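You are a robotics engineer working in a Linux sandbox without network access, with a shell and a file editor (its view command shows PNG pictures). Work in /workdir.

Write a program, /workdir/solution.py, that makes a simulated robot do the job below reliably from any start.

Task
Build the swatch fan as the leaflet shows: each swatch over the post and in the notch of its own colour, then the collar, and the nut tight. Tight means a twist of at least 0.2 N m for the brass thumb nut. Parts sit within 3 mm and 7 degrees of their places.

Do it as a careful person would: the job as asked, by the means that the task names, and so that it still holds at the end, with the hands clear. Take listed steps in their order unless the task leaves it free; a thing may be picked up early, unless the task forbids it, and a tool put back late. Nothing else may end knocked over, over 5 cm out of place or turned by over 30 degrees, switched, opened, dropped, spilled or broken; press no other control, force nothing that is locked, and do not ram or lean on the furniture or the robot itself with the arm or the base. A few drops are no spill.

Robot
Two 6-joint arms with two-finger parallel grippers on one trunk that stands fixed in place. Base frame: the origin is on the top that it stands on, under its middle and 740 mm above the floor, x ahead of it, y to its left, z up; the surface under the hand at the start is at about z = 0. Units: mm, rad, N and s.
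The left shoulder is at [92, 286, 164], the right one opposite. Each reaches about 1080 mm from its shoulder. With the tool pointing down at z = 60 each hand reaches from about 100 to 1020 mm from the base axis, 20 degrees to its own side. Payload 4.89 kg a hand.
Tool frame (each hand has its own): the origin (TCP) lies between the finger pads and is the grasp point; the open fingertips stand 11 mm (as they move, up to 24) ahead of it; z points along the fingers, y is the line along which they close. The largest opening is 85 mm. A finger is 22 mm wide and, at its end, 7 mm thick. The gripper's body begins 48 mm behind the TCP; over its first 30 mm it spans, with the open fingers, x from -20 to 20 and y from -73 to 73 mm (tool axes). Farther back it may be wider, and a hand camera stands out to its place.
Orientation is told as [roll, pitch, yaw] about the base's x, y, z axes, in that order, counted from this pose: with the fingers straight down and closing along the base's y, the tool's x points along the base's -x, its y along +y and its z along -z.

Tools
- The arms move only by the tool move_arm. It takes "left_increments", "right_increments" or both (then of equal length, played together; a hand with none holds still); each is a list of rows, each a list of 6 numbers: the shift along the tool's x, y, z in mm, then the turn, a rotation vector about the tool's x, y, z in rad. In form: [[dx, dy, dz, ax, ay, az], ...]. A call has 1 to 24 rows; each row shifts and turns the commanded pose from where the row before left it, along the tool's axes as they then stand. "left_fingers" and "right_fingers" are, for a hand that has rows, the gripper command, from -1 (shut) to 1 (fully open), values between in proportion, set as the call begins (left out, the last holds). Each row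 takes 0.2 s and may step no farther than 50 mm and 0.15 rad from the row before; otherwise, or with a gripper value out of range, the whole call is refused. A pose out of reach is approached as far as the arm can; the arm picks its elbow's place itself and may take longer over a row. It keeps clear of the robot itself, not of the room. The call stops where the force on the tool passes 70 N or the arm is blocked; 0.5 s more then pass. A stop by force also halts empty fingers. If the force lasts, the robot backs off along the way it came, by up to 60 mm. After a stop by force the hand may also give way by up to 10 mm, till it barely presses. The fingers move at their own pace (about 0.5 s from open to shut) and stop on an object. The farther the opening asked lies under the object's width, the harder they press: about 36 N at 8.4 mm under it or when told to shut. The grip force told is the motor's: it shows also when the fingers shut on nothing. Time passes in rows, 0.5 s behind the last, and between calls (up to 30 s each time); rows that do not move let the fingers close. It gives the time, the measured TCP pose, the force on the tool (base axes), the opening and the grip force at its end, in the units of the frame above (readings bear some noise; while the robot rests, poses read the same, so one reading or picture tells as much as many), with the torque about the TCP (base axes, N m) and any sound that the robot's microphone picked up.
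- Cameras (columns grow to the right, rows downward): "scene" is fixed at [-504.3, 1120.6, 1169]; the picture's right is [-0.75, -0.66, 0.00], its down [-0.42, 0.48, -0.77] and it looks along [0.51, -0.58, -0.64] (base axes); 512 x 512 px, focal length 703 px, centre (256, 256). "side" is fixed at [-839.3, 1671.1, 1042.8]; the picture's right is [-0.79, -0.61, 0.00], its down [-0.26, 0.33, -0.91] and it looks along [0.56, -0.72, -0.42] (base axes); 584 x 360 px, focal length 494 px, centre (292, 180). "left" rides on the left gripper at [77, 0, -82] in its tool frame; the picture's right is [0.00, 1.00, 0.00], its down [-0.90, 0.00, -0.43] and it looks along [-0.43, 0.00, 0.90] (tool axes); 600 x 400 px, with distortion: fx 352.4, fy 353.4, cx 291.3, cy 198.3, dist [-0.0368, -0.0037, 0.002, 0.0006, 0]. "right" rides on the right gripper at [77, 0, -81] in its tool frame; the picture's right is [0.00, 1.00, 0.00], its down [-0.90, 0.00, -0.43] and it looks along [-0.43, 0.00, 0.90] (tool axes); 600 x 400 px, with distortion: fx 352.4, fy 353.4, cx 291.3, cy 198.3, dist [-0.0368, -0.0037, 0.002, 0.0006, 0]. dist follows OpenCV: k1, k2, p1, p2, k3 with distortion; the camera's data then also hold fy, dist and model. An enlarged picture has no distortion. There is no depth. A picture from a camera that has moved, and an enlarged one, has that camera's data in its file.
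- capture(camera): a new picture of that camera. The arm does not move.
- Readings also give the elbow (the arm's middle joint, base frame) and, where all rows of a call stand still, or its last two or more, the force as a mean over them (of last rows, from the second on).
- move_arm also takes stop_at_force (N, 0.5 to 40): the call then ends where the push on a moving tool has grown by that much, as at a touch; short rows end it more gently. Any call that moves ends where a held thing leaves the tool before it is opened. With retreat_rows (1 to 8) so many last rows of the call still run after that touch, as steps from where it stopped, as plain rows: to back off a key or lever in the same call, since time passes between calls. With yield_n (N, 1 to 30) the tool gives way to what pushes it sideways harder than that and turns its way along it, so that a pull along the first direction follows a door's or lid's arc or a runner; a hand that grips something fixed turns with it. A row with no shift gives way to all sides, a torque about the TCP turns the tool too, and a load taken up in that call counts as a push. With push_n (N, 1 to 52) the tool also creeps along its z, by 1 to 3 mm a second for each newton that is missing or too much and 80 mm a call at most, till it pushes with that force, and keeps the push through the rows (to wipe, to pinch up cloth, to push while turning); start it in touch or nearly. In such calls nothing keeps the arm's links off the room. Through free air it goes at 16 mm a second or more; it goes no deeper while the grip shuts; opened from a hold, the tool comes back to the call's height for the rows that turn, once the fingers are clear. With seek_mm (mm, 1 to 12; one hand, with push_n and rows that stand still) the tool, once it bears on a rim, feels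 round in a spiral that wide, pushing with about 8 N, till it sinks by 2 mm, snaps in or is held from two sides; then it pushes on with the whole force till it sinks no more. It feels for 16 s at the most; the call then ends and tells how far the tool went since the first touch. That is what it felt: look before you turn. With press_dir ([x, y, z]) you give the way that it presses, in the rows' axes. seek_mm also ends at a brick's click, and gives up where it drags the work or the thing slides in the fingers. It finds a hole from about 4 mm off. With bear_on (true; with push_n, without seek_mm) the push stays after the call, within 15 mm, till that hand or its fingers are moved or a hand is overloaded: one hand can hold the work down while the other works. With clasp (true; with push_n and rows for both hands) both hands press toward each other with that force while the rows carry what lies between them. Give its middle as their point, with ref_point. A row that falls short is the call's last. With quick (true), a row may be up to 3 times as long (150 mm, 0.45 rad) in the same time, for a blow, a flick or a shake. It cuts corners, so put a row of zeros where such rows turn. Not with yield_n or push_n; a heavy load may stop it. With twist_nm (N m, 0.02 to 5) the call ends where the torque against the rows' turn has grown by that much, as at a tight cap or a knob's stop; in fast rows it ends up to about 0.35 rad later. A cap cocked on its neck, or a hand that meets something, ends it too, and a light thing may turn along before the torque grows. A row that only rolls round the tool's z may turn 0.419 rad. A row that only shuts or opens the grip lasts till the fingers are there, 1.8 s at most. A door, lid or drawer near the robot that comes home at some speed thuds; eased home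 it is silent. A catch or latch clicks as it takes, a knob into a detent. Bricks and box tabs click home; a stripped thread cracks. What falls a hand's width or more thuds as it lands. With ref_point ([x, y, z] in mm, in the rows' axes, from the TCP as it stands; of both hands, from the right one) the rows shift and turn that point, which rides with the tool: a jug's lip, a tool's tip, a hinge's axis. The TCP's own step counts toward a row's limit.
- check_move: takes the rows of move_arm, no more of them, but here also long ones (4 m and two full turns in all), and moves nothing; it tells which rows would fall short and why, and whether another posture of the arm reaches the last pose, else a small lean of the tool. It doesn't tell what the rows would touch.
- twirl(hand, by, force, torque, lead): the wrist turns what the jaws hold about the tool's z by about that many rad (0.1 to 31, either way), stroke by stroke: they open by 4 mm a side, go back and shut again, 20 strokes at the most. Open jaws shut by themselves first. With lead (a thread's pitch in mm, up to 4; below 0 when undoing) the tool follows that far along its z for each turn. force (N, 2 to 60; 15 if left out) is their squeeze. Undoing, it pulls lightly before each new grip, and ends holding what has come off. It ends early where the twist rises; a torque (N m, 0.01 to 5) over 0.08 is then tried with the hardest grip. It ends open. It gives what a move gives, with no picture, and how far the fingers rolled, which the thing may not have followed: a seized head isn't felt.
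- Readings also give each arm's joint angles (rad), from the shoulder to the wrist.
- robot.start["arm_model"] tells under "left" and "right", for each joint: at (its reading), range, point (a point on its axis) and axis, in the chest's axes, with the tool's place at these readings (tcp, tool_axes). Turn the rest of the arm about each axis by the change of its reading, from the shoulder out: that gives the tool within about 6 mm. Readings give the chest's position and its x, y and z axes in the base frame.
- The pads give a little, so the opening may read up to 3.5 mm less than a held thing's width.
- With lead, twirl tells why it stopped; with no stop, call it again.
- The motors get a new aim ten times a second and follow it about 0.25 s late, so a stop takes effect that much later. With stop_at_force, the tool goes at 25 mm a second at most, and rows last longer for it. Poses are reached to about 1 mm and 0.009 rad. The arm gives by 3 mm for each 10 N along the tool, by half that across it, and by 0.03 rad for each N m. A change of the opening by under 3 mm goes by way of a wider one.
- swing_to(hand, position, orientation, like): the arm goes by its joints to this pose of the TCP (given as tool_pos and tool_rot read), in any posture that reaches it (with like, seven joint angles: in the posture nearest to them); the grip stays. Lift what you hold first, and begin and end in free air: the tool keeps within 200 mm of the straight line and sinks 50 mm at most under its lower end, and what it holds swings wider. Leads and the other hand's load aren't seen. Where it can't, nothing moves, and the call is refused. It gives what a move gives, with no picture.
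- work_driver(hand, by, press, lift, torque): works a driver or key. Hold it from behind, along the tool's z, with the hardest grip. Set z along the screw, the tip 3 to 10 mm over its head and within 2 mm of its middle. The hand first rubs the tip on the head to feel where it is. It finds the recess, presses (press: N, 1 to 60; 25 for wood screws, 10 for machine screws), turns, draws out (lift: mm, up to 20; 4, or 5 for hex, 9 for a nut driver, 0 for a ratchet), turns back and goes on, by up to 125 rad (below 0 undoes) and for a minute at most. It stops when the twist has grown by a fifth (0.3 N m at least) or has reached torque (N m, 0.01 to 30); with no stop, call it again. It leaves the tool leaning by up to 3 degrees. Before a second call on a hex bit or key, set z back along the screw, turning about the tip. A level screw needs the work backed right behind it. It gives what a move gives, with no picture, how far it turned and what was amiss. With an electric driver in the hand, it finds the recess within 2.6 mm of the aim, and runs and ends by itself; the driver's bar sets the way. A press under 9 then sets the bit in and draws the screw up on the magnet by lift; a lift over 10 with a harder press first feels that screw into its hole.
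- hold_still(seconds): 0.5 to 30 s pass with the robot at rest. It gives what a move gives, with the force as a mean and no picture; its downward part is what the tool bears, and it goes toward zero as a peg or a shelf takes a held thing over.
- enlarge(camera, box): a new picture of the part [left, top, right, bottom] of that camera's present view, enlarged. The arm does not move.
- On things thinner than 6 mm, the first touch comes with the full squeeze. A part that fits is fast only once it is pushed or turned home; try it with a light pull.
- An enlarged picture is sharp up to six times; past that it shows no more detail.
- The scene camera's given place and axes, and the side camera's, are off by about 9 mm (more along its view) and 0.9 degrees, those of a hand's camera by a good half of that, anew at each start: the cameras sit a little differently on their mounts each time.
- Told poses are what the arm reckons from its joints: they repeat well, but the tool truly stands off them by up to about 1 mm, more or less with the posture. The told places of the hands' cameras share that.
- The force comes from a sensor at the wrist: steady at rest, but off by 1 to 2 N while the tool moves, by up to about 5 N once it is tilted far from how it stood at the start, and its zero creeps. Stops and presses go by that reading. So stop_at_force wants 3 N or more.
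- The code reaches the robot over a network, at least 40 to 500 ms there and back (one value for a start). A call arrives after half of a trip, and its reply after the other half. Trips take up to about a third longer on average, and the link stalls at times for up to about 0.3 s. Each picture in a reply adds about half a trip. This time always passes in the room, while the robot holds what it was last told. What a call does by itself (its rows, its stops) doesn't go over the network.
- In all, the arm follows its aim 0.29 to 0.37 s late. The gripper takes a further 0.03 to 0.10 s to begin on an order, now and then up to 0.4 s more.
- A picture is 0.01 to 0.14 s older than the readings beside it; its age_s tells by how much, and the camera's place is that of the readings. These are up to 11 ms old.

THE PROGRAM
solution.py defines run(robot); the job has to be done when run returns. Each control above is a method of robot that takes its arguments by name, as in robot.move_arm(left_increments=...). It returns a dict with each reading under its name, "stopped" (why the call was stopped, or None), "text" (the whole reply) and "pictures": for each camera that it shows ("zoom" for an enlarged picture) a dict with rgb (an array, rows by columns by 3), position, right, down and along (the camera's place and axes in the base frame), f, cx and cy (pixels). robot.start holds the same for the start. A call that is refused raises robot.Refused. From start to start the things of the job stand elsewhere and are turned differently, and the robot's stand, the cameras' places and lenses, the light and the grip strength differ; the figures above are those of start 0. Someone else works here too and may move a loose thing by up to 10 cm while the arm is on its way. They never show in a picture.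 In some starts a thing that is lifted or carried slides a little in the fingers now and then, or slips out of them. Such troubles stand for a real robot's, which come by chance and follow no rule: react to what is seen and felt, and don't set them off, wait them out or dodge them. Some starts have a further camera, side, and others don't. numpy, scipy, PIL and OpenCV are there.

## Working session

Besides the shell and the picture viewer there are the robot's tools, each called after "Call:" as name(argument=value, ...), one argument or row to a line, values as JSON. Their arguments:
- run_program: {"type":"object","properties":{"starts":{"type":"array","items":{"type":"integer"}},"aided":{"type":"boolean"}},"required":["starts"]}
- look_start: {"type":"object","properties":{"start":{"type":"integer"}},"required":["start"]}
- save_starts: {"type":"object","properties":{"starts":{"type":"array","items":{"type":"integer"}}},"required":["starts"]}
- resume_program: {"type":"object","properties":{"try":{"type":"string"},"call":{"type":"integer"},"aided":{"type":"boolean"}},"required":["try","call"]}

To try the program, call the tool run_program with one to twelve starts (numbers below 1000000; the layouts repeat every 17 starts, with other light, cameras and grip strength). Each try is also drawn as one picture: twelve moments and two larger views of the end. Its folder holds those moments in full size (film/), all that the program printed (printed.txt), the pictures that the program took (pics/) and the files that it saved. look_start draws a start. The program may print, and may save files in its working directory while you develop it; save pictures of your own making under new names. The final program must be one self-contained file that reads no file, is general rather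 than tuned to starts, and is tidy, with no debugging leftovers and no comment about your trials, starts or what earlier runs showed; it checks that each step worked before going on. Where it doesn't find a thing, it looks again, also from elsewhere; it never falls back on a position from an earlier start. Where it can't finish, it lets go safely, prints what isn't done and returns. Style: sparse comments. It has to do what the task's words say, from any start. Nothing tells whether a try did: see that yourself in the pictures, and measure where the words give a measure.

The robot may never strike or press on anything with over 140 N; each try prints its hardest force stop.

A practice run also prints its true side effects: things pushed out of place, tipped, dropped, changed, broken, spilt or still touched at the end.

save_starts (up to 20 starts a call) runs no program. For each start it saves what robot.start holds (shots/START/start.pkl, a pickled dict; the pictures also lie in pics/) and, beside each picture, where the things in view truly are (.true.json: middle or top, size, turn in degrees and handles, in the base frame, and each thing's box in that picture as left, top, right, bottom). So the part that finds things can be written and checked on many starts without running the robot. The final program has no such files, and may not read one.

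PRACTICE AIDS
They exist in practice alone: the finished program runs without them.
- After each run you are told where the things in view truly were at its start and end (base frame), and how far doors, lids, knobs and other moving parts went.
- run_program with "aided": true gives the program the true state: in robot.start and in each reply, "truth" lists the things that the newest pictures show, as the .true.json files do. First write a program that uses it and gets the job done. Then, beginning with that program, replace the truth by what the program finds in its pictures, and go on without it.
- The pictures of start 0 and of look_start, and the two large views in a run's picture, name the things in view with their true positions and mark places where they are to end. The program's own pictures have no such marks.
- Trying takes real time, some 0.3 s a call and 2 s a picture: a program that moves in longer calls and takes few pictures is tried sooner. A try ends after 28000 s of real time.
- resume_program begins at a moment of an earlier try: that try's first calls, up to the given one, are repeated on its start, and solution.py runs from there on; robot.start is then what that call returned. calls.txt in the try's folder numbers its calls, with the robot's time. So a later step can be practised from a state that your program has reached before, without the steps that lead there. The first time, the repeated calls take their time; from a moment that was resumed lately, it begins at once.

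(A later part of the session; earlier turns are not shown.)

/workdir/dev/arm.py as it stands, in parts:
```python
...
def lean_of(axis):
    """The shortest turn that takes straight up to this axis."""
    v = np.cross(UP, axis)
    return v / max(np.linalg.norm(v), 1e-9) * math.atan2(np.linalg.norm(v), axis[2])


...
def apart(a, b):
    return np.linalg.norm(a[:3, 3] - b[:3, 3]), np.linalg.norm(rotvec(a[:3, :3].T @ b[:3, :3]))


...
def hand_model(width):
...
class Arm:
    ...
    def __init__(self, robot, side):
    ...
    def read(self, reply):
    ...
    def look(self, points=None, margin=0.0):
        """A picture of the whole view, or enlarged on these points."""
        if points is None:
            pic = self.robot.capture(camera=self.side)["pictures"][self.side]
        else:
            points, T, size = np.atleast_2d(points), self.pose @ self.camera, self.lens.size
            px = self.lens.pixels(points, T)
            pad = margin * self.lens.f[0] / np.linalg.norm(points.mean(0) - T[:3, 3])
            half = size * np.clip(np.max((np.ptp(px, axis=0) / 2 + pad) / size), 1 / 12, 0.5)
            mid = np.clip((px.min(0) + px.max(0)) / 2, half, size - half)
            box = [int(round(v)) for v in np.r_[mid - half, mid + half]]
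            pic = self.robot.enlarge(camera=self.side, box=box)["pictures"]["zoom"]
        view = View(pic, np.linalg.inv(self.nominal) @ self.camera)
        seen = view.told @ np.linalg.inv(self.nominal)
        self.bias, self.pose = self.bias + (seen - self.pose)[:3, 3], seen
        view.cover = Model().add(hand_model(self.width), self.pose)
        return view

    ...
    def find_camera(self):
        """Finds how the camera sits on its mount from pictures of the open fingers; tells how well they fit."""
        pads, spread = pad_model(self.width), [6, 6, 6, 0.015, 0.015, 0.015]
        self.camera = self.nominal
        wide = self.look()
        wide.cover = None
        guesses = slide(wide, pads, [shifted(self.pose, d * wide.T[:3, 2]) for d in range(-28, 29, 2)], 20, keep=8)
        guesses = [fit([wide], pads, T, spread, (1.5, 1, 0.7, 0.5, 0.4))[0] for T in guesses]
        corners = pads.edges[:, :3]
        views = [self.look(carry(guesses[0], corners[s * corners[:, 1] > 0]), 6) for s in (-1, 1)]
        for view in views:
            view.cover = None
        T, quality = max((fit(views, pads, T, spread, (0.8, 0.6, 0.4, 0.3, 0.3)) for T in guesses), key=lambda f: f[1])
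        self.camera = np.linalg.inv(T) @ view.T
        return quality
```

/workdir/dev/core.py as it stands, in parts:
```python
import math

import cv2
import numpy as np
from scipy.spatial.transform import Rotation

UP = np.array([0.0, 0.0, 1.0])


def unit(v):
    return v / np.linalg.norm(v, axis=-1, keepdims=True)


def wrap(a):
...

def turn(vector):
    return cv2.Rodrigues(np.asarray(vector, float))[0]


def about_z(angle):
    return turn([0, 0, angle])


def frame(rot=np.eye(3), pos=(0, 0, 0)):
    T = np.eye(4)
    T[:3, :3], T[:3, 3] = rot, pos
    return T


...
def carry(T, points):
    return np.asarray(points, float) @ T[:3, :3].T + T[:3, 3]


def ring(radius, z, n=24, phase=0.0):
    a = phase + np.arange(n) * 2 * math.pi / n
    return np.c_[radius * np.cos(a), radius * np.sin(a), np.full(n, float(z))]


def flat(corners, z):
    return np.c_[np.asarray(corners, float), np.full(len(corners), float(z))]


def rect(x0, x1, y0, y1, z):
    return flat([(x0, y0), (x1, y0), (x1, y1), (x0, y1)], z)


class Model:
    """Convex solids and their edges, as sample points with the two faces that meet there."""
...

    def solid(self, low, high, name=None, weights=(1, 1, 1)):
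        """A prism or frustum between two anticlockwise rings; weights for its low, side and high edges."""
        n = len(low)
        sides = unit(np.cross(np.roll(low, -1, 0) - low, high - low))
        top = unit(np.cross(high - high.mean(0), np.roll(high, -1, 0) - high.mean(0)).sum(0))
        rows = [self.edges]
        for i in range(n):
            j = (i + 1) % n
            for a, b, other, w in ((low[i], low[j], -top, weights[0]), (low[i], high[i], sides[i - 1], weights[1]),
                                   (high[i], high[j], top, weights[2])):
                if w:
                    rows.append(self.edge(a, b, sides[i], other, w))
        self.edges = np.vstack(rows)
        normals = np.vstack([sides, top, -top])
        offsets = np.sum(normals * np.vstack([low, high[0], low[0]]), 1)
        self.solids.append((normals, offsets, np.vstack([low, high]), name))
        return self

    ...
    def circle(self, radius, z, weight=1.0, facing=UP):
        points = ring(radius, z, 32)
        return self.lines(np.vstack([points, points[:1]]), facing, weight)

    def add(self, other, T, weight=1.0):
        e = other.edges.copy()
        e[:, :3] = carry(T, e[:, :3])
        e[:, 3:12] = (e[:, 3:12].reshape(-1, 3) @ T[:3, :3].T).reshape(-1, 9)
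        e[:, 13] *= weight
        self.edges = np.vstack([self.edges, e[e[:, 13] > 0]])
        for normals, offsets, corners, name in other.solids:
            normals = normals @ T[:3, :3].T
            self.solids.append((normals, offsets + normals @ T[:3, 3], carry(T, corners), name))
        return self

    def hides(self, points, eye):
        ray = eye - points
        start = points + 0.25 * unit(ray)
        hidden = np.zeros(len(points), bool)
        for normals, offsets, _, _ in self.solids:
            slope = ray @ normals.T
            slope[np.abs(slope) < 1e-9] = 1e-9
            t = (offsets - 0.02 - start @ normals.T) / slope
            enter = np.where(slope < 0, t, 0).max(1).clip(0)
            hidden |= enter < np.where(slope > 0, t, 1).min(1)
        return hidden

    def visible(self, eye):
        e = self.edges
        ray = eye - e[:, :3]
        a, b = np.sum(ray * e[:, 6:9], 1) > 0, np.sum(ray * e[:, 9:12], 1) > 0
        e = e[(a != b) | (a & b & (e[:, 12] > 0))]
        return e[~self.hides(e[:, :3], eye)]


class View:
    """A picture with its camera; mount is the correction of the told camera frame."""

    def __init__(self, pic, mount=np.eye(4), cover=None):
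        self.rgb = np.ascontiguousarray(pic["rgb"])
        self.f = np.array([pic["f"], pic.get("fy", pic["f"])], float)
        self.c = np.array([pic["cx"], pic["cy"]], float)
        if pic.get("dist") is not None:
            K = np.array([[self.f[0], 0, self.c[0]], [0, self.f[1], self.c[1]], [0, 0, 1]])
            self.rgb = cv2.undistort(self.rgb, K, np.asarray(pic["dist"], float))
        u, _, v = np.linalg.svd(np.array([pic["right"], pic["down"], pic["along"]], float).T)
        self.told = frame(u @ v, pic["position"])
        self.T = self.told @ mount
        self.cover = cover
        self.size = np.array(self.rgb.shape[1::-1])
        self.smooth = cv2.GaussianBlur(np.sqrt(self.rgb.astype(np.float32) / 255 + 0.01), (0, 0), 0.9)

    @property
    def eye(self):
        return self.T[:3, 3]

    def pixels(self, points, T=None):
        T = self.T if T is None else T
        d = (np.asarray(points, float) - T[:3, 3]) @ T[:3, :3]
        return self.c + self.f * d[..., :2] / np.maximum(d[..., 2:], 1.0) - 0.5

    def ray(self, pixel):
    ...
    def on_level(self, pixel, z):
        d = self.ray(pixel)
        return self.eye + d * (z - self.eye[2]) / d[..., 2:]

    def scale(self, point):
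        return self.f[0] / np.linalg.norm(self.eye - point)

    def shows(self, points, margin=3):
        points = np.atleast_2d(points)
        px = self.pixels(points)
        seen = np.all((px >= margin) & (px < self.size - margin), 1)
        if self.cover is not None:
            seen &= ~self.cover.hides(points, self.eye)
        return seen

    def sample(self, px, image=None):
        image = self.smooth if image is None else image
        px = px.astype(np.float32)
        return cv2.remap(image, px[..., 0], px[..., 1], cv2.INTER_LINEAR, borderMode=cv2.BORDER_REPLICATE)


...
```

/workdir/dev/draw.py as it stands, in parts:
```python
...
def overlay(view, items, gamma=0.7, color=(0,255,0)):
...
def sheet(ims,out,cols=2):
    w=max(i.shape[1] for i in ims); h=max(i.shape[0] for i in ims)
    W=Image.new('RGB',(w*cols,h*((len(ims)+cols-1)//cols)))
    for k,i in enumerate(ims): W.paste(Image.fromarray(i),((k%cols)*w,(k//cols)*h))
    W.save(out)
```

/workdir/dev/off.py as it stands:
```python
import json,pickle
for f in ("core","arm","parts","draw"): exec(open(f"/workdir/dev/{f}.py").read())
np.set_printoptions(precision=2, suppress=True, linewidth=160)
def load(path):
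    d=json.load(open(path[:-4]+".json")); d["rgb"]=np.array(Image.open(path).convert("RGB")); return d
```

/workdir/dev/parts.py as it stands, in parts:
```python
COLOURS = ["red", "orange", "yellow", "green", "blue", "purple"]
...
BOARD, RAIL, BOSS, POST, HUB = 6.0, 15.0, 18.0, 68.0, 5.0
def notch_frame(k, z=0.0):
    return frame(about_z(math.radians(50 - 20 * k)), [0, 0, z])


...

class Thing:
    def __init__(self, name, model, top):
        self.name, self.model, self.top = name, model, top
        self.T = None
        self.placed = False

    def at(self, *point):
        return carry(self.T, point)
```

View /tmp/s.png

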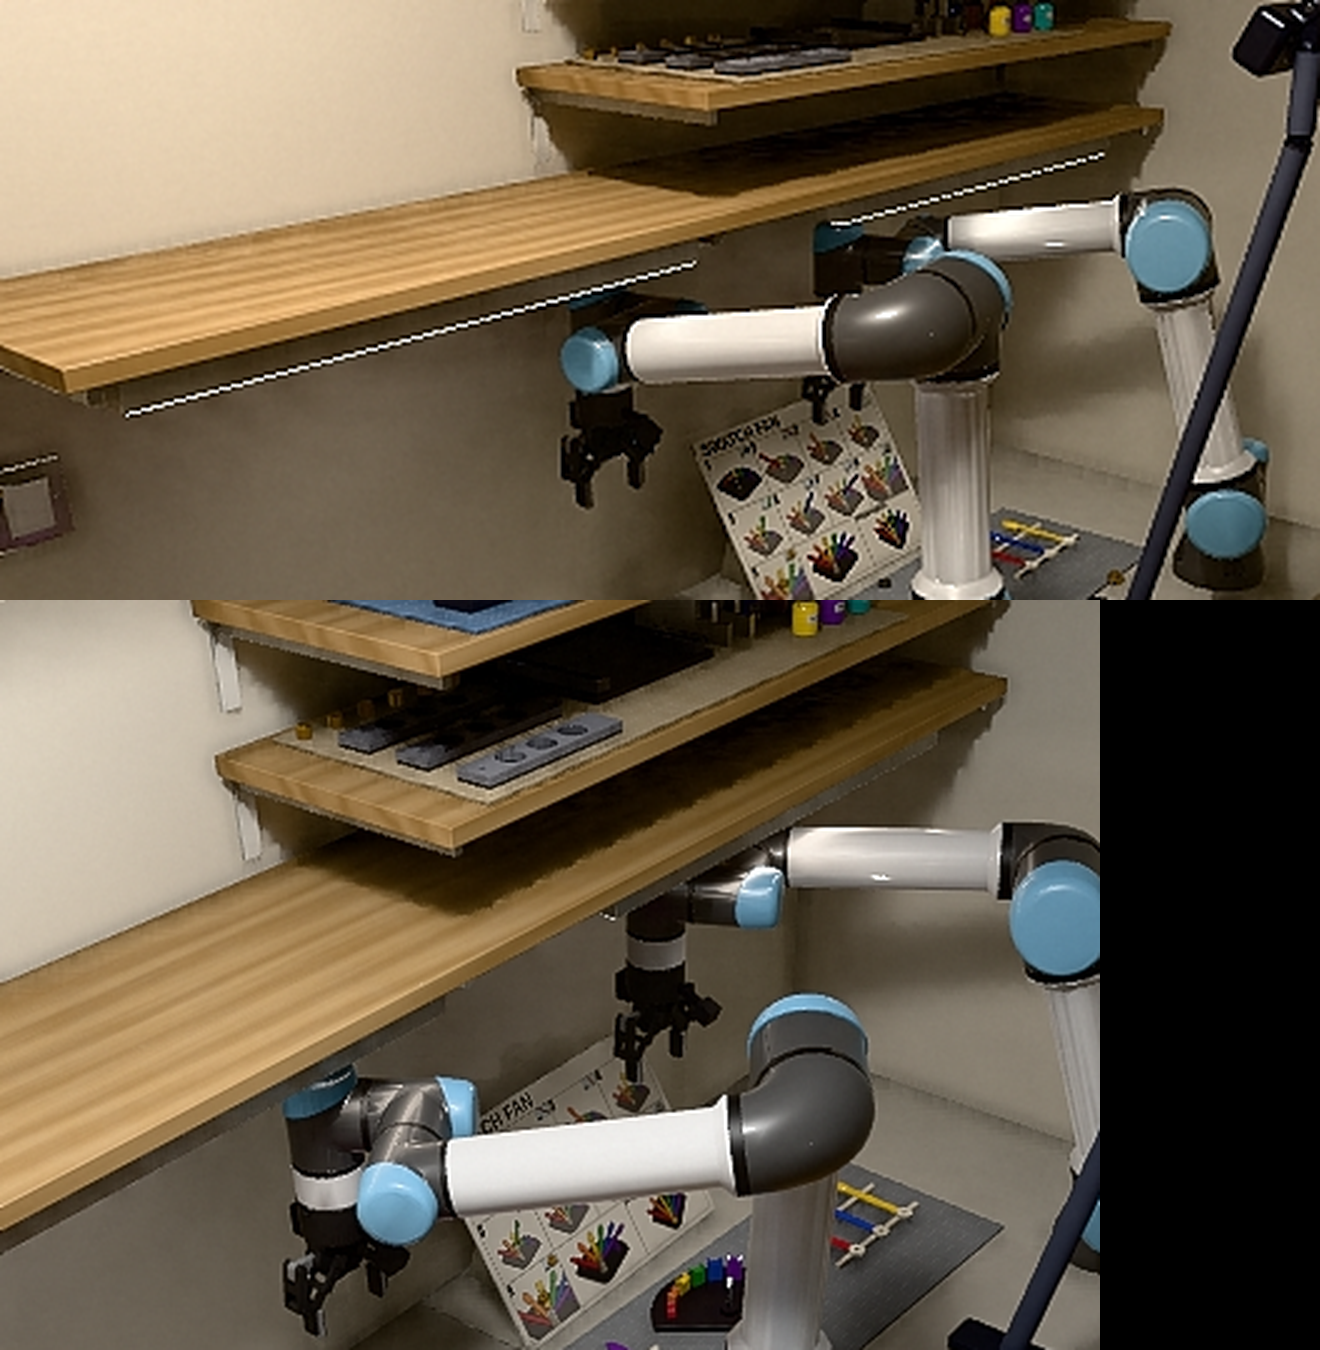

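```bash
cd /workdir
cat >> dev/off.py <<'EOF'
import glob
def survey(s):
    A=pickle.load(open(glob.glob(f"/workdir/runs/02[12]_start{s}/survey.pkl")[0],"rb")); V=[]; truth={}
    for a in A:
        v=View(a["pic"],a["mount"]); v.cover=Model().add(hand_model(a["width"]),a["pose"]); v.side=a["side"]; V.append(v)
        truth.update({t["name"]:t for t in a["truth"]})
    return V,truth
EOF
cat > /tmp/t.py <<'EOF'
exec(open("/workdir/dev/off.py").read())
ims=[]
for s in (31,24,22):
    V,t=survey(s); ims+=[v.rgb for v in V[:4]]
sheet([ims[i] for i in (0,4,8,1,5,9,2,6,10,3,7,11)],"/tmp/s.png",3)
EOF
python /tmp/t.py
```

```text
(no output)
```

View /tmp/s.png

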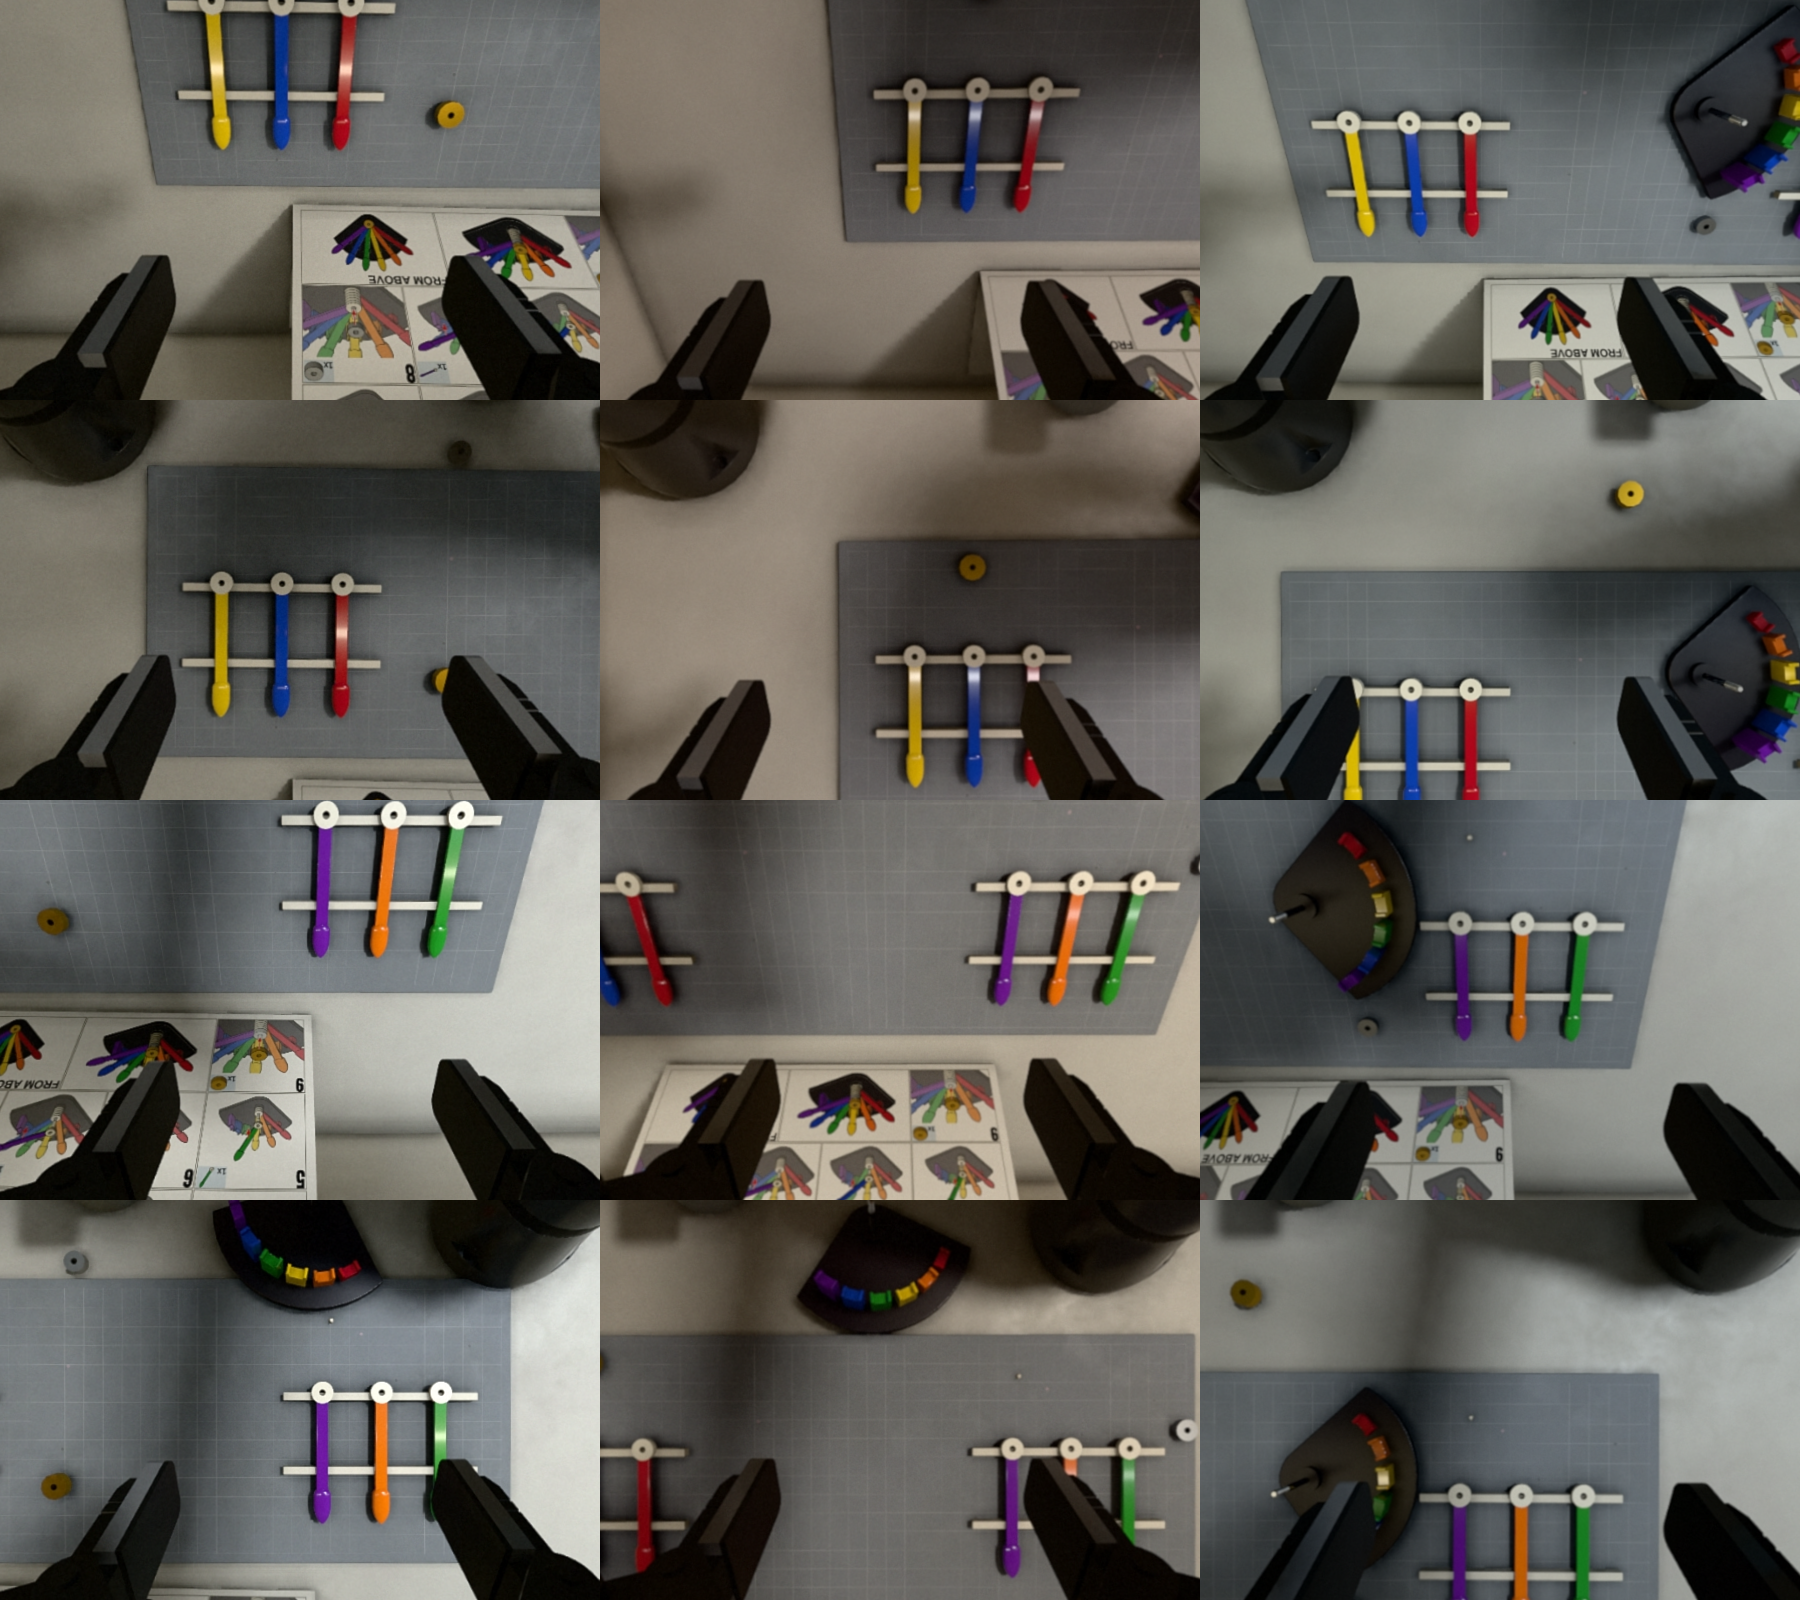

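```bash
cd /workdir; cat >> dev/off.py <<'EOF'
def truth_pose(t):
    c=np.array(t["centre"]); R=about_z(math.radians(t["yaw"]+90))
    if t["name"]=="swatch stand": return frame(R,c-36.5*R[:,0]-[0,0,34])
    if t["name"].endswith("swatch"): return frame(R,c-61*R[:,0]-[0,0,3])
    return frame(R,c-[0,0,t["size"][2]/2])
EOF
cat > /tmp/t.py <<'EOF'
exec(open("/workdir/dev/off.py").read())
from collections import defaultdict
H=defaultdict(list)
def hsv(v):
    rgb=cv2.GaussianBlur(v.rgb.astype(np.float32),(0,0),0.8)
    px=rgb[::4,::4].reshape(-1,3); b=px.sum(1); m=(b>np.percentile(b,40))&(px.min(1)>0.55*px.max(1))
    white=np.median(px[m]/px[m].mean(1,keepdims=True),0); level=np.median(b[m])/3
    return cv2.cvtColor(rgb/white/level,cv2.COLOR_RGB2HSV),white
for s in range(17,34):
    V,t=survey(s)
    for v in V:
        h,w=hsv(v); H['white'].append(w)
        def add(key,P):
            P=P[v.shows(P)]
            if len(P): H[key]+=list(v.sample(v.pixels(P)[None],h)[0])
        for k,c in enumerate(COLOURS):
            if c+" swatch" in t: add(c,carry(truth_pose(t[c+" swatch"]),[(x,0,4) for x in range(20,125,7)]))
            if "swatch stand" in t: add(c+" notch",carry(truth_pose(t["swatch stand"])@notch_frame(k),[(77,y,17+5*k) for y in (-3,0,3)]))
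            if c+" swatch" in t: add("hub",carry(truth_pose(t[c+" swatch"]),ring(7.5,5,6)))
        if "brass thumb nut" in t: add("nut",carry(truth_pose(t["brass thumb nut"]),ring(8,13,6)))
        if "steel collar" in t: add("collar",carry(truth_pose(t["steel collar"]),ring(7.5,8,6)))
        if "swatch stand" in t: add("plate",carry(truth_pose(t["swatch stand"]),[(45,0,10),(40,35,10),(40,-35,10),(-20,0,10),(95,0,10)]))
        if "grey work board" in t: add("board",np.array(t["grey work board"]["centre"])+[(-120,y,0) for y in range(-350,350,50)])
for k,a in H.items():
    a=np.array(a); 
    if k!='white': a[:,0]=(a[:,0]+40)%360-40
    print(k.ljust(13),len(a),*[np.percentile(a[:,i],[2,15,50,85,98]) for i in range(3)])
EOF
python /tmp/t.py
```

```text
white         72 [0.97 1.   1.05 1.09 1.13] [0.99 1.   1.01 1.02 1.02] [0.86 0.91 0.94 0.99 1.02]
red           470 [-8.81 -7.9  -6.04 -1.48  6.23] [0.33 0.72 0.95 0.98 0.99] [0.98 1.25 1.39 1.5  1.81]
hub           1200 [ 29.78  37.91  42.45  49.12 118.  ] [0.02 0.04 0.06 0.13 0.17] [0.83 1.15 1.65 1.86 2.03]
orange notch  119 [14.53 24.38 26.73 27.77 28.44] [0.52 0.83 0.97 0.99 1.  ] [0.74 0.96 1.35 1.65 1.8 ]
yellow        354 [47.22 48.48 50.21 51.32 51.81] [0.46 0.9  0.99 1.   1.  ] [1.24 1.54 1.72 1.84 1.92]
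yellow notch  125 [42.46 48.08 49.62 50.37 51.52] [0.43 0.86 0.96 0.99 1.  ] [0.78 1.04 1.44 1.7  1.85]
green notch   125 [ 94.15 111.82 116.52 121.92 151.13] [0.13 0.47 0.81 0.88 0.96] [0.44 0.63 0.9  1.08 1.32]
blue          442 [221.19 221.96 223.33 227.13 233.59] [0.35 0.74 0.92 0.96 0.98] [1.05 1.27 1.39 1.52 1.7 ]
blue notch    111 [220.57 222.08 223.81 233.33 247.82] [0.1  0.46 0.93 0.97 0.99] [0.57 0.75 1.09 1.39 1.7 ]
purple notch  105 [221.48 273.89 277.67 280.38 282.17] [0.14 0.61 0.89 0.94 0.98] [0.48 0.63 0.92 1.18 2.55]
collar        181 [  0.75  29.94  37.61 223.1  262.69] [0.01 0.02 0.09 0.18 0.51] [0.24 0.46 0.67 1.35 2.53]
plate         204 [-32.13  -2.21  26.49 233.9  288.95] [0.04 0.1  0.31 0.61 0.84] [0.05 0.13 0.26 0.48 0.91]
red notch     113 [-10.05  -8.41  -6.43  -2.87   0.26] [0.15 0.66 0.97 0.99 0.99] [0.51 0.7  1.   1.29 1.47]
nut           183 [39.47 42.04 44.05 45.44 46.37] [0.15 0.8  0.95 0.99 1.  ] [0.55 0.66 0.88 1.67 2.17]
board         462 [-12.23 153.38 216.17 224.62 287.56] [0.   0.02 0.09 0.13 0.86] [0.14 0.42 0.75 0.97 1.07]
orange        527 [21.56 27.08 28.43 28.9  29.29] [0.69 0.91 0.99 0.99 1.  ] [0.93 1.06 1.41 1.79 2.25]
green         482 [111.93 116.   119.91 122.92 126.52] [0.33 0.63 0.79 0.82 0.86] [0.66 0.81 0.94 1.13 1.47]
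purple        621 [270.42 275.64 277.9  280.21 282.81] [0.2  0.69 0.86 0.93 0.96] [0.49 0.55 0.98 1.21 1.56]
```

```bash
cd /workdir; cat > /tmp/t.py <<'EOF'
exec(open("/workdir/dev/off.py").read())
M=Model(6).solid(ring(52,0),ring(52,45)).solid(rect(-20,85,-22,22,95),rect(-20,85,-22,22,120)).solid(rect(-25,5,-95,95,110),rect(-25,5,-95,95,135))
ims=[]
fs=sorted(glob.glob("/workdir/runs/02[12]_start*/pics/000_s*.png")+glob.glob("/workdir/shots/*/pics/000_s*.png"))
c=[]
for f in fs:
    v=View(load(f)); P=np.array([[0,0,0],[100,0,100],[0,100,130],[0,-100,130],[-60,0,200]])
    if v.shows(P,10).all(): c.append((-v.scale(P[0]),f))
for _,f in sorted(c)[:8]:
    v=View(load(f)); u,w=v.pixels(np.array([10,0,80.])).astype(int); im=overlay(v,[])
    im=cv2.resize(np.pad(im,((150,150),(150,150),(0,0)))[w+30:w+270,u+30:u+270],None,fx=2,fy=2,interpolation=cv2.INTER_CUBIC)
    for p in v.pixels(M.edges[:,:3]): cv2.circle(im,(int((p[0]-u+120)*2),int((p[1]-w+120)*2)),1,(0,255,0),-1)
    ims.append(im); print(f,v.eye)
sheet(ims,"/tmp/s.png",4)
EOF
python /tmp/t.py
```

```text
/workdir/runs/022_start26/pics/000_scene.png [366.  542.5 923.8]
/workdir/runs/022_start31/pics/000_scene.png [ 245.2  222.9 1113.4]
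/workdir/runs/022_start30/pics/000_scene.png [-121.8  459.4 1104.4]
/workdir/runs/022_start32/pics/000_scene.png [-432.9  703.6  925.5]
/workdir/runs/022_start29/pics/000_scene.png [ 174.    41.8 1085.3]
/workdir/shots/8/pics/000_scene.png [-199.9 -573.  1150.1]
/workdir/shots/15/pics/000_scene.png [  10.3  788.7 1099. ]
/workdir/shots/14/pics/000_scene.png [-148.3  722.6  644.6]
```

View /tmp/s.png

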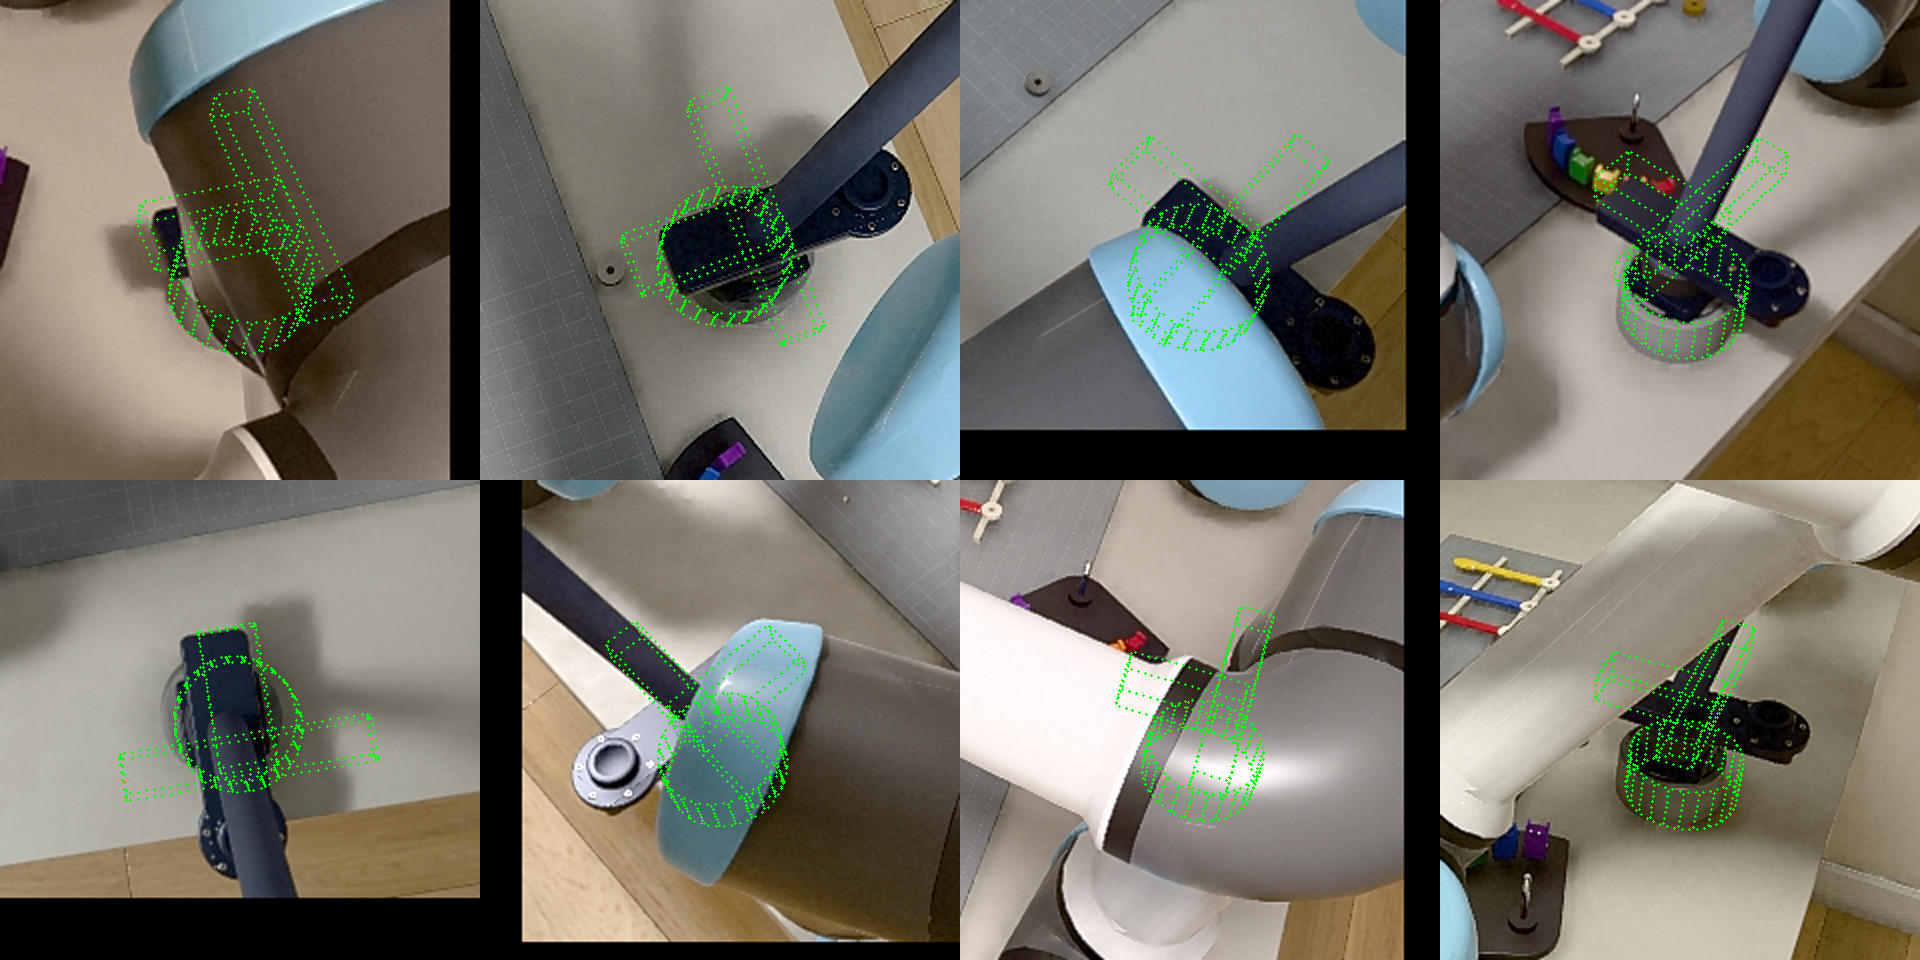

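```bash
cd /workdir
python - <<'EOF'
s=open('dev/core.py').read()
s=s.replace('''import math

import cv2''','''import math
from functools import cached_property

import cv2''')
s=s.replace('''UP = np.array([0.0, 0.0, 1.0])
''','''UP = np.array([0.0, 0.0, 1.0])
HUES = dict(red=(-5, 16), orange=(27, 13), yellow=(50, 12), green=(119, 35), blue=(224, 24), purple=(278, 26),
            brass=(44, 12))
TINTS = list(HUES) + ["pale", "dark"]
inv = np.linalg.inv
norm = np.linalg.norm
''')
s=s.replace("np.linalg.inv(T)","inv(T)").replace("np.linalg.norm(","norm(")
s=s.replace('''    def __init__(self, pic, mount=np.eye(4), cover=None):''','''    def __init__(self, pic, mount=np.eye(4), white=None):''')
s=s.replace('''        self.cover = cover
''','''        self.cover = Model()
        self.white = self.grey_level() if white is None else white
''')
s=s.replace('''    @property
    def eye(self):''','''    def grey_level(self):
        px = self.rgb[::4, ::4].reshape(-1, 3) + 1.0
        level = px.mean(1)
        grey = (level >= np.percentile(level, 40)) & (px.min(1) > 0.55 * px.max(1))
        return np.median(px[grey] / level[grey, None], 0) * np.median(level[grey]) if grey.any() else np.full(3, 128.0)

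    @cached_property
    def tints(self):
        """How much each pixel shows of each of TINTS; last, whether it is in open view."""
        balanced = cv2.GaussianBlur((self.rgb / self.white).astype(np.float32), (0, 0), 0.8)
        hue, saturation, value = cv2.split(cv2.cvtColor(balanced, cv2.COLOR_RGB2HSV))
        vivid = ramp(saturation, 0.2, 0.45) * ramp(value, 0.25, 0.45)
        layers = [vivid * ramp(abs((hue - mid + 180) % 360 - 180), wide, 0.6 * wide) for mid, wide in HUES.values()]
        layers += [ramp(value, 0.6, 1.3) * ramp(saturation, 0.45, 0.25), ramp(value, 0.75, 0.35)]
        clear = np.zeros(hue.shape, np.float32)
        clear[1:-1, 1:-1] = 1
        for _, _, corners in self.cover.solids:
            cv2.fillConvexPoly(clear, cv2.convexHull(self.pixels(corners).astype(np.int32)), 0)
        return np.dstack(layers + [np.ones_like(clear)]) * clear[..., None]

    @property
    def eye(self):''')
s=s.replace('''        seen = np.all((px >= margin) & (px < self.size - margin), 1)
        if self.cover is not None:
            seen &= ~self.cover.hides(points, self.eye)
        return seen
''','''        return np.all((px >= margin) & (px < self.size - margin), 1) & ~self.cover.hides(points, self.eye)
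''')
s=s.replace('''    def sample(self, px, image=None):
        image = self.smooth if image is None else image
        px = px.astype(np.float32)
        return cv2.remap(image,''','''    def sample(self, px):
        px = px.astype(np.float32)
        return cv2.remap(self.smooth,''')
s=s.replace('''def turn(vector):''','''def ramp(x, zero, one):
    return np.clip((x - zero) / (one - zero), 0, 1)


def turn(vector):''')
s=s.replace("def solid(self, low, high, name=None, weights","def solid(self, low, high, weights").replace("np.vstack([low, high]), name))","np.vstack([low, high])))")
s=s.replace("for normals, offsets, corners, name in other.solids","for normals, offsets, corners in other.solids").replace("carry(T, corners), name))","carry(T, corners)))").replace("for normals, offsets, _, _ in self.solids","for normals, offsets, _ in self.solids")
s=s.replace('''    def visible(self, eye):''','''    def room(self, points):
        """Roughly how far these points keep from the solids."""
        return min(((points @ normals.T - offsets).max(1).min() for normals, offsets, _ in self.solids), default=math.inf)

    def visible(self, eye):''')
s+='''

def likeness(views, probes, x):
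    """How well each pose (x, y, z, yaw, pitch, roll) puts the probes (x, y, z, tint, weight) on their tints."""
    points = probes[:, :3] @ Rotation.from_euler("ZYX", x[:, 3:]).as_matrix().transpose(0, 2, 1) + x[:, None, :3]
    tint, weight = probes[:, 3].astype(int), probes[:, 4]
    got, wanted = 0.0, 0.3 * weight.clip(0).sum()
    for view in views:
        u, v = np.clip(view.pixels(points) + 0.5, 0, view.size - 1).astype(int).transpose(2, 0, 1)
        got = got + view.tints[v, u, tint] @ weight
        wanted = wanted + view.tints[v, u, -1] @ weight.clip(0)
    return got / wanted


def search(views, probes, heights, tilt, allowed):
    """The pose whose colours the views bear out best, among the places that allowed() admits, and its score."""
    rng = np.random.default_rng(0)
    mid = np.median(probes[probes[:, 4] > 0, :3], 0)
    probes = probes - np.r_[mid, 0, 0]
    vivid = probes[(probes[:, 4] > 0) & (probes[:, 3] < len(HUES))]
    low, high = np.add(heights, mid[2])
    seeds = [np.zeros((0, 6))]
    for view in views:
        for tint in np.unique(vivid[:, 3]):
            spots, anchors = np.argwhere(view.tints[..., int(tint)] > 0.5)[:, ::-1], vivid[vivid[:, 3] == tint, :3]
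            if len(spots) > 8:
                n = 5000 * len(anchors) // len(vivid)
                angles = np.c_[rng.uniform(-math.pi, math.pi, n), tilt * rng.uniform(-1, 1, n) ** 3, np.zeros(n)]
                offset = Rotation.from_euler("ZYX", angles).apply(rng.choice(anchors, n))
                level = low + (high - low) * rng.random((n, 1)) ** 2 + offset[:, 2:]
                seeds.append(np.c_[view.on_level(rng.choice(spots, n), level) - offset, angles])
    x = np.vstack(seeds)
    for step in (8, 6, 4, 3, 2, 1.5, 1, 0.5, 0):
        x = x[allowed(x[:, :3]) & (x[:, 2] >= low) & (x[:, 2] <= high) & (abs(x[:, 4]) <= tilt)]
        if not len(x):
            return None, 0.0
        score = np.concatenate([likeness(views, probes, x[i:i + 2000]) for i in range(0, len(x), 2000)])
        best = x[np.argsort(-score)[:int(15 + 15 * step)]]
        noise = rng.normal(size=(1500, 6)) * step * [1, 1, 0, 0.015, 0.015 * (tilt > 0), 0]
        x = rng.choice(best, 1500) + noise
        x[:, :3] += unit(x[:, :3] - views[0].eye) * rng.normal(size=(1500, 1)) * 1.5 * step
        x = np.vstack([best, x])
    return frame(Rotation.from_euler("ZYX", best[0, 3:]).as_matrix(), best[0, :3]) @ frame(pos=-mid), float(score.max())
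'''
open('dev/core.py','w').write(s)
s=open('dev/arm.py').read()
s=s.replace("np.linalg.inv(","inv(").replace("np.linalg.norm(","norm(").replace("wide.cover = None","wide.cover = Model()").replace("view.cover = None","view.cover = Model()")
open('dev/arm.py','w').write(s)
s=open('dev/parts.py').read()
i=s.index("class Thing")
s=s[:i]+'''def probe(points, tint, weight):
    return np.c_[points, np.full(len(points), TINTS.index(tint)), np.full(len(points), weight)]


def swatch_probes(colour):
    stem = [(x, y * (-1) ** i) for i, x in enumerate(range(15, 128, 4)) for y in [3.5 if x < 122 else 0]]
    flanks = [(x, y) for x in range(20, 130, 15) for y in (-13, 13)] + [(139, 0), (145, 0)]
    hub = ring(7.5, HUB, 8)
    return np.vstack([probe(flat(stem + [(110, 6), (110, -6)], 4), colour, 1), probe(flat(flanks, 4), colour, -1.5),
                      probe(hub, colour, -1), probe(hub, "pale", 1), probe([(0, 0, HUB)], "pale", -2)])


def stand_probes():
    rows = [probe(flat([(-20, 0), (0, 35), (0, -35), (40, 0), (45, 40), (45, -40), (96, 0)], 10), "dark", 0.5)]
    for k, colour in enumerate(COLOURS):
        notch = notch_frame(k, 17.1 + HUB * k)
        inside = [(77, 0, 0), (74, 3, 0), (80, -3, 0), (77, 8, 4), (77, -8, 4)]
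        rows += [probe(carry(notch, inside), colour, 1), probe(carry(notch, [(77, 20, 0), (77, -20, 0)]), colour, -1)]
    return np.vstack(rows)


def nut_probes():
    return np.vstack([probe(ring(8, 11, 12), "brass", 1), probe(ring(21, 8, 12), "brass", -1.5)])
'''
open('dev/parts.py','w').write(s)
EOF
cat > /tmp/t.py <<'EOF'
exec(open("/workdir/dev/off.py").read())
import time
for s in range(17,34):
    V,t=survey(s); out=[]; t0=time.time()
    for name,key,P in [("st","swatch stand",stand_probes())]+[(c[:3],c+" swatch",swatch_probes(c)) for c in COLOURS]+[("nut","brass thumb nut",nut_probes())]:
        T,q=search(V,P,(0,18),0,lambda p:p[:,0]<700)
        if T is None: out.append(name+" none"); continue
        if key in t:
            G=truth_pose(t[key]); d=(T-G)[:3,3]; a=0 if name=="nut" else np.degrees(apart(T,G)[1])
            out.append(f"{name} {q:.2f} {norm(d[:2]):.0f},{d[2]:.0f},{a:.0f}")
        else: out.append(f"{name} UNSEEN {q:.2f} {T[:3,3].round()}")
    print(s," | ".join(out),f"{time.time()-t0:.1f}s")
EOF
python /tmp/t.py
```

```text
17 st 0.85 3,-4,2 | red 0.85 1,-0,1 | ora 0.86 2,1,1 | yel 0.82 2,1,2 | gre 0.87 2,-13,1 | blu 0.84 1,0,1 | pur 0.74 2,3,1 | nut 0.93 337,13,0 6.7s
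18 st 0.90 3,-1,1 | red 0.86 3,-6,0 | ora 0.87 3,-2,0 | yel 0.86 3,-8,1 | gre 0.87 2,-6,1 | blu 0.85 2,-7,0 | pur 0.81 1,3,0 | nut 0.80 326,-2,0 6.0s
19 st 0.84 3,-3,3 | red 0.78 1,-1,1 | ora 0.91 0,-1,1 | yel 0.86 2,-2,1 | gre 0.84 1,-0,0 | blu 0.84 8,-14,1 | pur 0.90 1,-0,0 | nut 0.92 5,1,0 15.5s
20 st 0.82 5,-2,2 | red 0.87 4,-6,1 | ora 0.86 3,-14,1 | yel 0.87 2,-1,1 | gre 0.82 3,-9,1 | blu 0.87 2,-10,1 | pur 0.86 1,-12,1 | nut 0.87 4,-6,0 5.7s
21 st 0.84 2,-3,0 | red 0.86 3,-10,0 | ora 0.84 2,-14,1 | yel 0.78 2,2,0 | gre 0.87 3,-10,0 | blu 0.86 5,-13,1 | pur 0.80 2,-3,1 | nut 0.93 141,12,0 6.0s
22 st 0.87 1,-2,1 | red 0.87 1,-11,1 | ora 0.85 3,-11,0 | yel 0.83 1,-3,0 | gre 0.85 4,-13,0 | blu 0.87 3,-14,1 | pur 0.85 1,-5,0 | nut 0.87 3,2,0 5.7s
23 st 0.88 3,-2,1 | red 0.86 3,-3,0 | ora 0.86 1,-8,0 | yel 0.86 2,-2,0 | gre 0.86 6,-15,1 | blu 0.86 2,1,0 | pur 0.87 2,-12,1 | nut 0.93 2,1,0 6.0s
24 st 0.77 2,2,1 | red 0.83 1,-3,0 | ora 0.75 2,0,0 | yel 0.73 2,3,0 | gre 0.75 4,2,2 | blu 0.80 2,-3,1 | pur 0.87 2,-10,0 | nut 0.81 6,-6,0 5.1s
25 st 0.84 4,0,2 | red 0.87 3,-9,0 | ora 0.81 3,-12,1 | yel 0.80 1,2,1 | gre 0.86 3,-14,0 | blu 0.86 5,-13,1 | pur 0.80 1,-3,1 | nut 0.87 0,-1,0 5.8s
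26 st 0.83 3,-1,0 | red 0.86 4,-12,1 | ora 0.82 1,-0,1 | yel 0.77 2,3,1 | gre 0.86 2,-13,1 | blu 0.82 5,-11,1 | pur 0.83 2,-1,1 | nut 0.82 248,-6,0 5.2s
27 st 0.90 4,-2,1 | red 0.87 1,-10,1 | ora 0.87 2,-8,1 | yel 0.87 2,-7,0 | gre 0.85 4,-13,1 | blu 0.87 1,-4,0 | pur 0.87 1,-11,0 | nut 0.93 310,16,0 5.7s
28 st 0.82 6,-4,3 | red 0.85 1,-2,0 | ora 0.80 2,-3,1 | yel 0.82 4,-5,1 | gre 0.87 1,-6,0 | blu 0.79 1,2,1 | pur 0.79 0,-1,0 | nut 0.92 224,10,0 5.4s
29 st 0.82 9,6,0 | red 0.38 272,-13,51 | ora 0.87 3,-6,1 | yel 0.35 506,-9,151 | gre 0.87 4,-13,1 | blu 0.31 413,-4,44 | pur 0.74 3,2,0 | nut 0.87 243,1,0 5.9s
30 st 0.85 3,2,0 | red 0.86 1,-3,1 | ora 0.83 2,-5,1 | yel 0.80 3,-4,1 | gre 0.86 1,-4,0 | blu 0.83 1,-5,0 | pur 0.84 2,-0,0 | nut 0.77 2,4,0 5.7s
31 st 0.76 1,-2,0 | red 0.80 2,2,1 | ora 0.87 2,2,1 | yel 0.85 2,-1,0 | gre 0.76 4,-12,1 | blu 0.86 2,-7,1 | pur 0.87 2,-4,0 | nut 0.92 3,-4,0 5.0s
32 st 0.85 4,-6,1 | red 0.81 2,2,1 | ora 0.87 1,-2,1 | yel 0.81 1,1,0 | gre 0.87 3,-11,1 | blu 0.81 2,3,0 | pur 0.72 2,3,0 | nut 0.87 2,-0,0 5.6s
33 st 0.82 2,-2,1 | red 0.86 2,-7,1 | ora 0.82 2,-6,0 | yel 0.77 2,-4,1 | gre 0.85 3,-12,1 | blu 0.83 2,-5,1 | pur 0.83 1,-2,0 | nut 0.87 2,0,0 5.6s
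```

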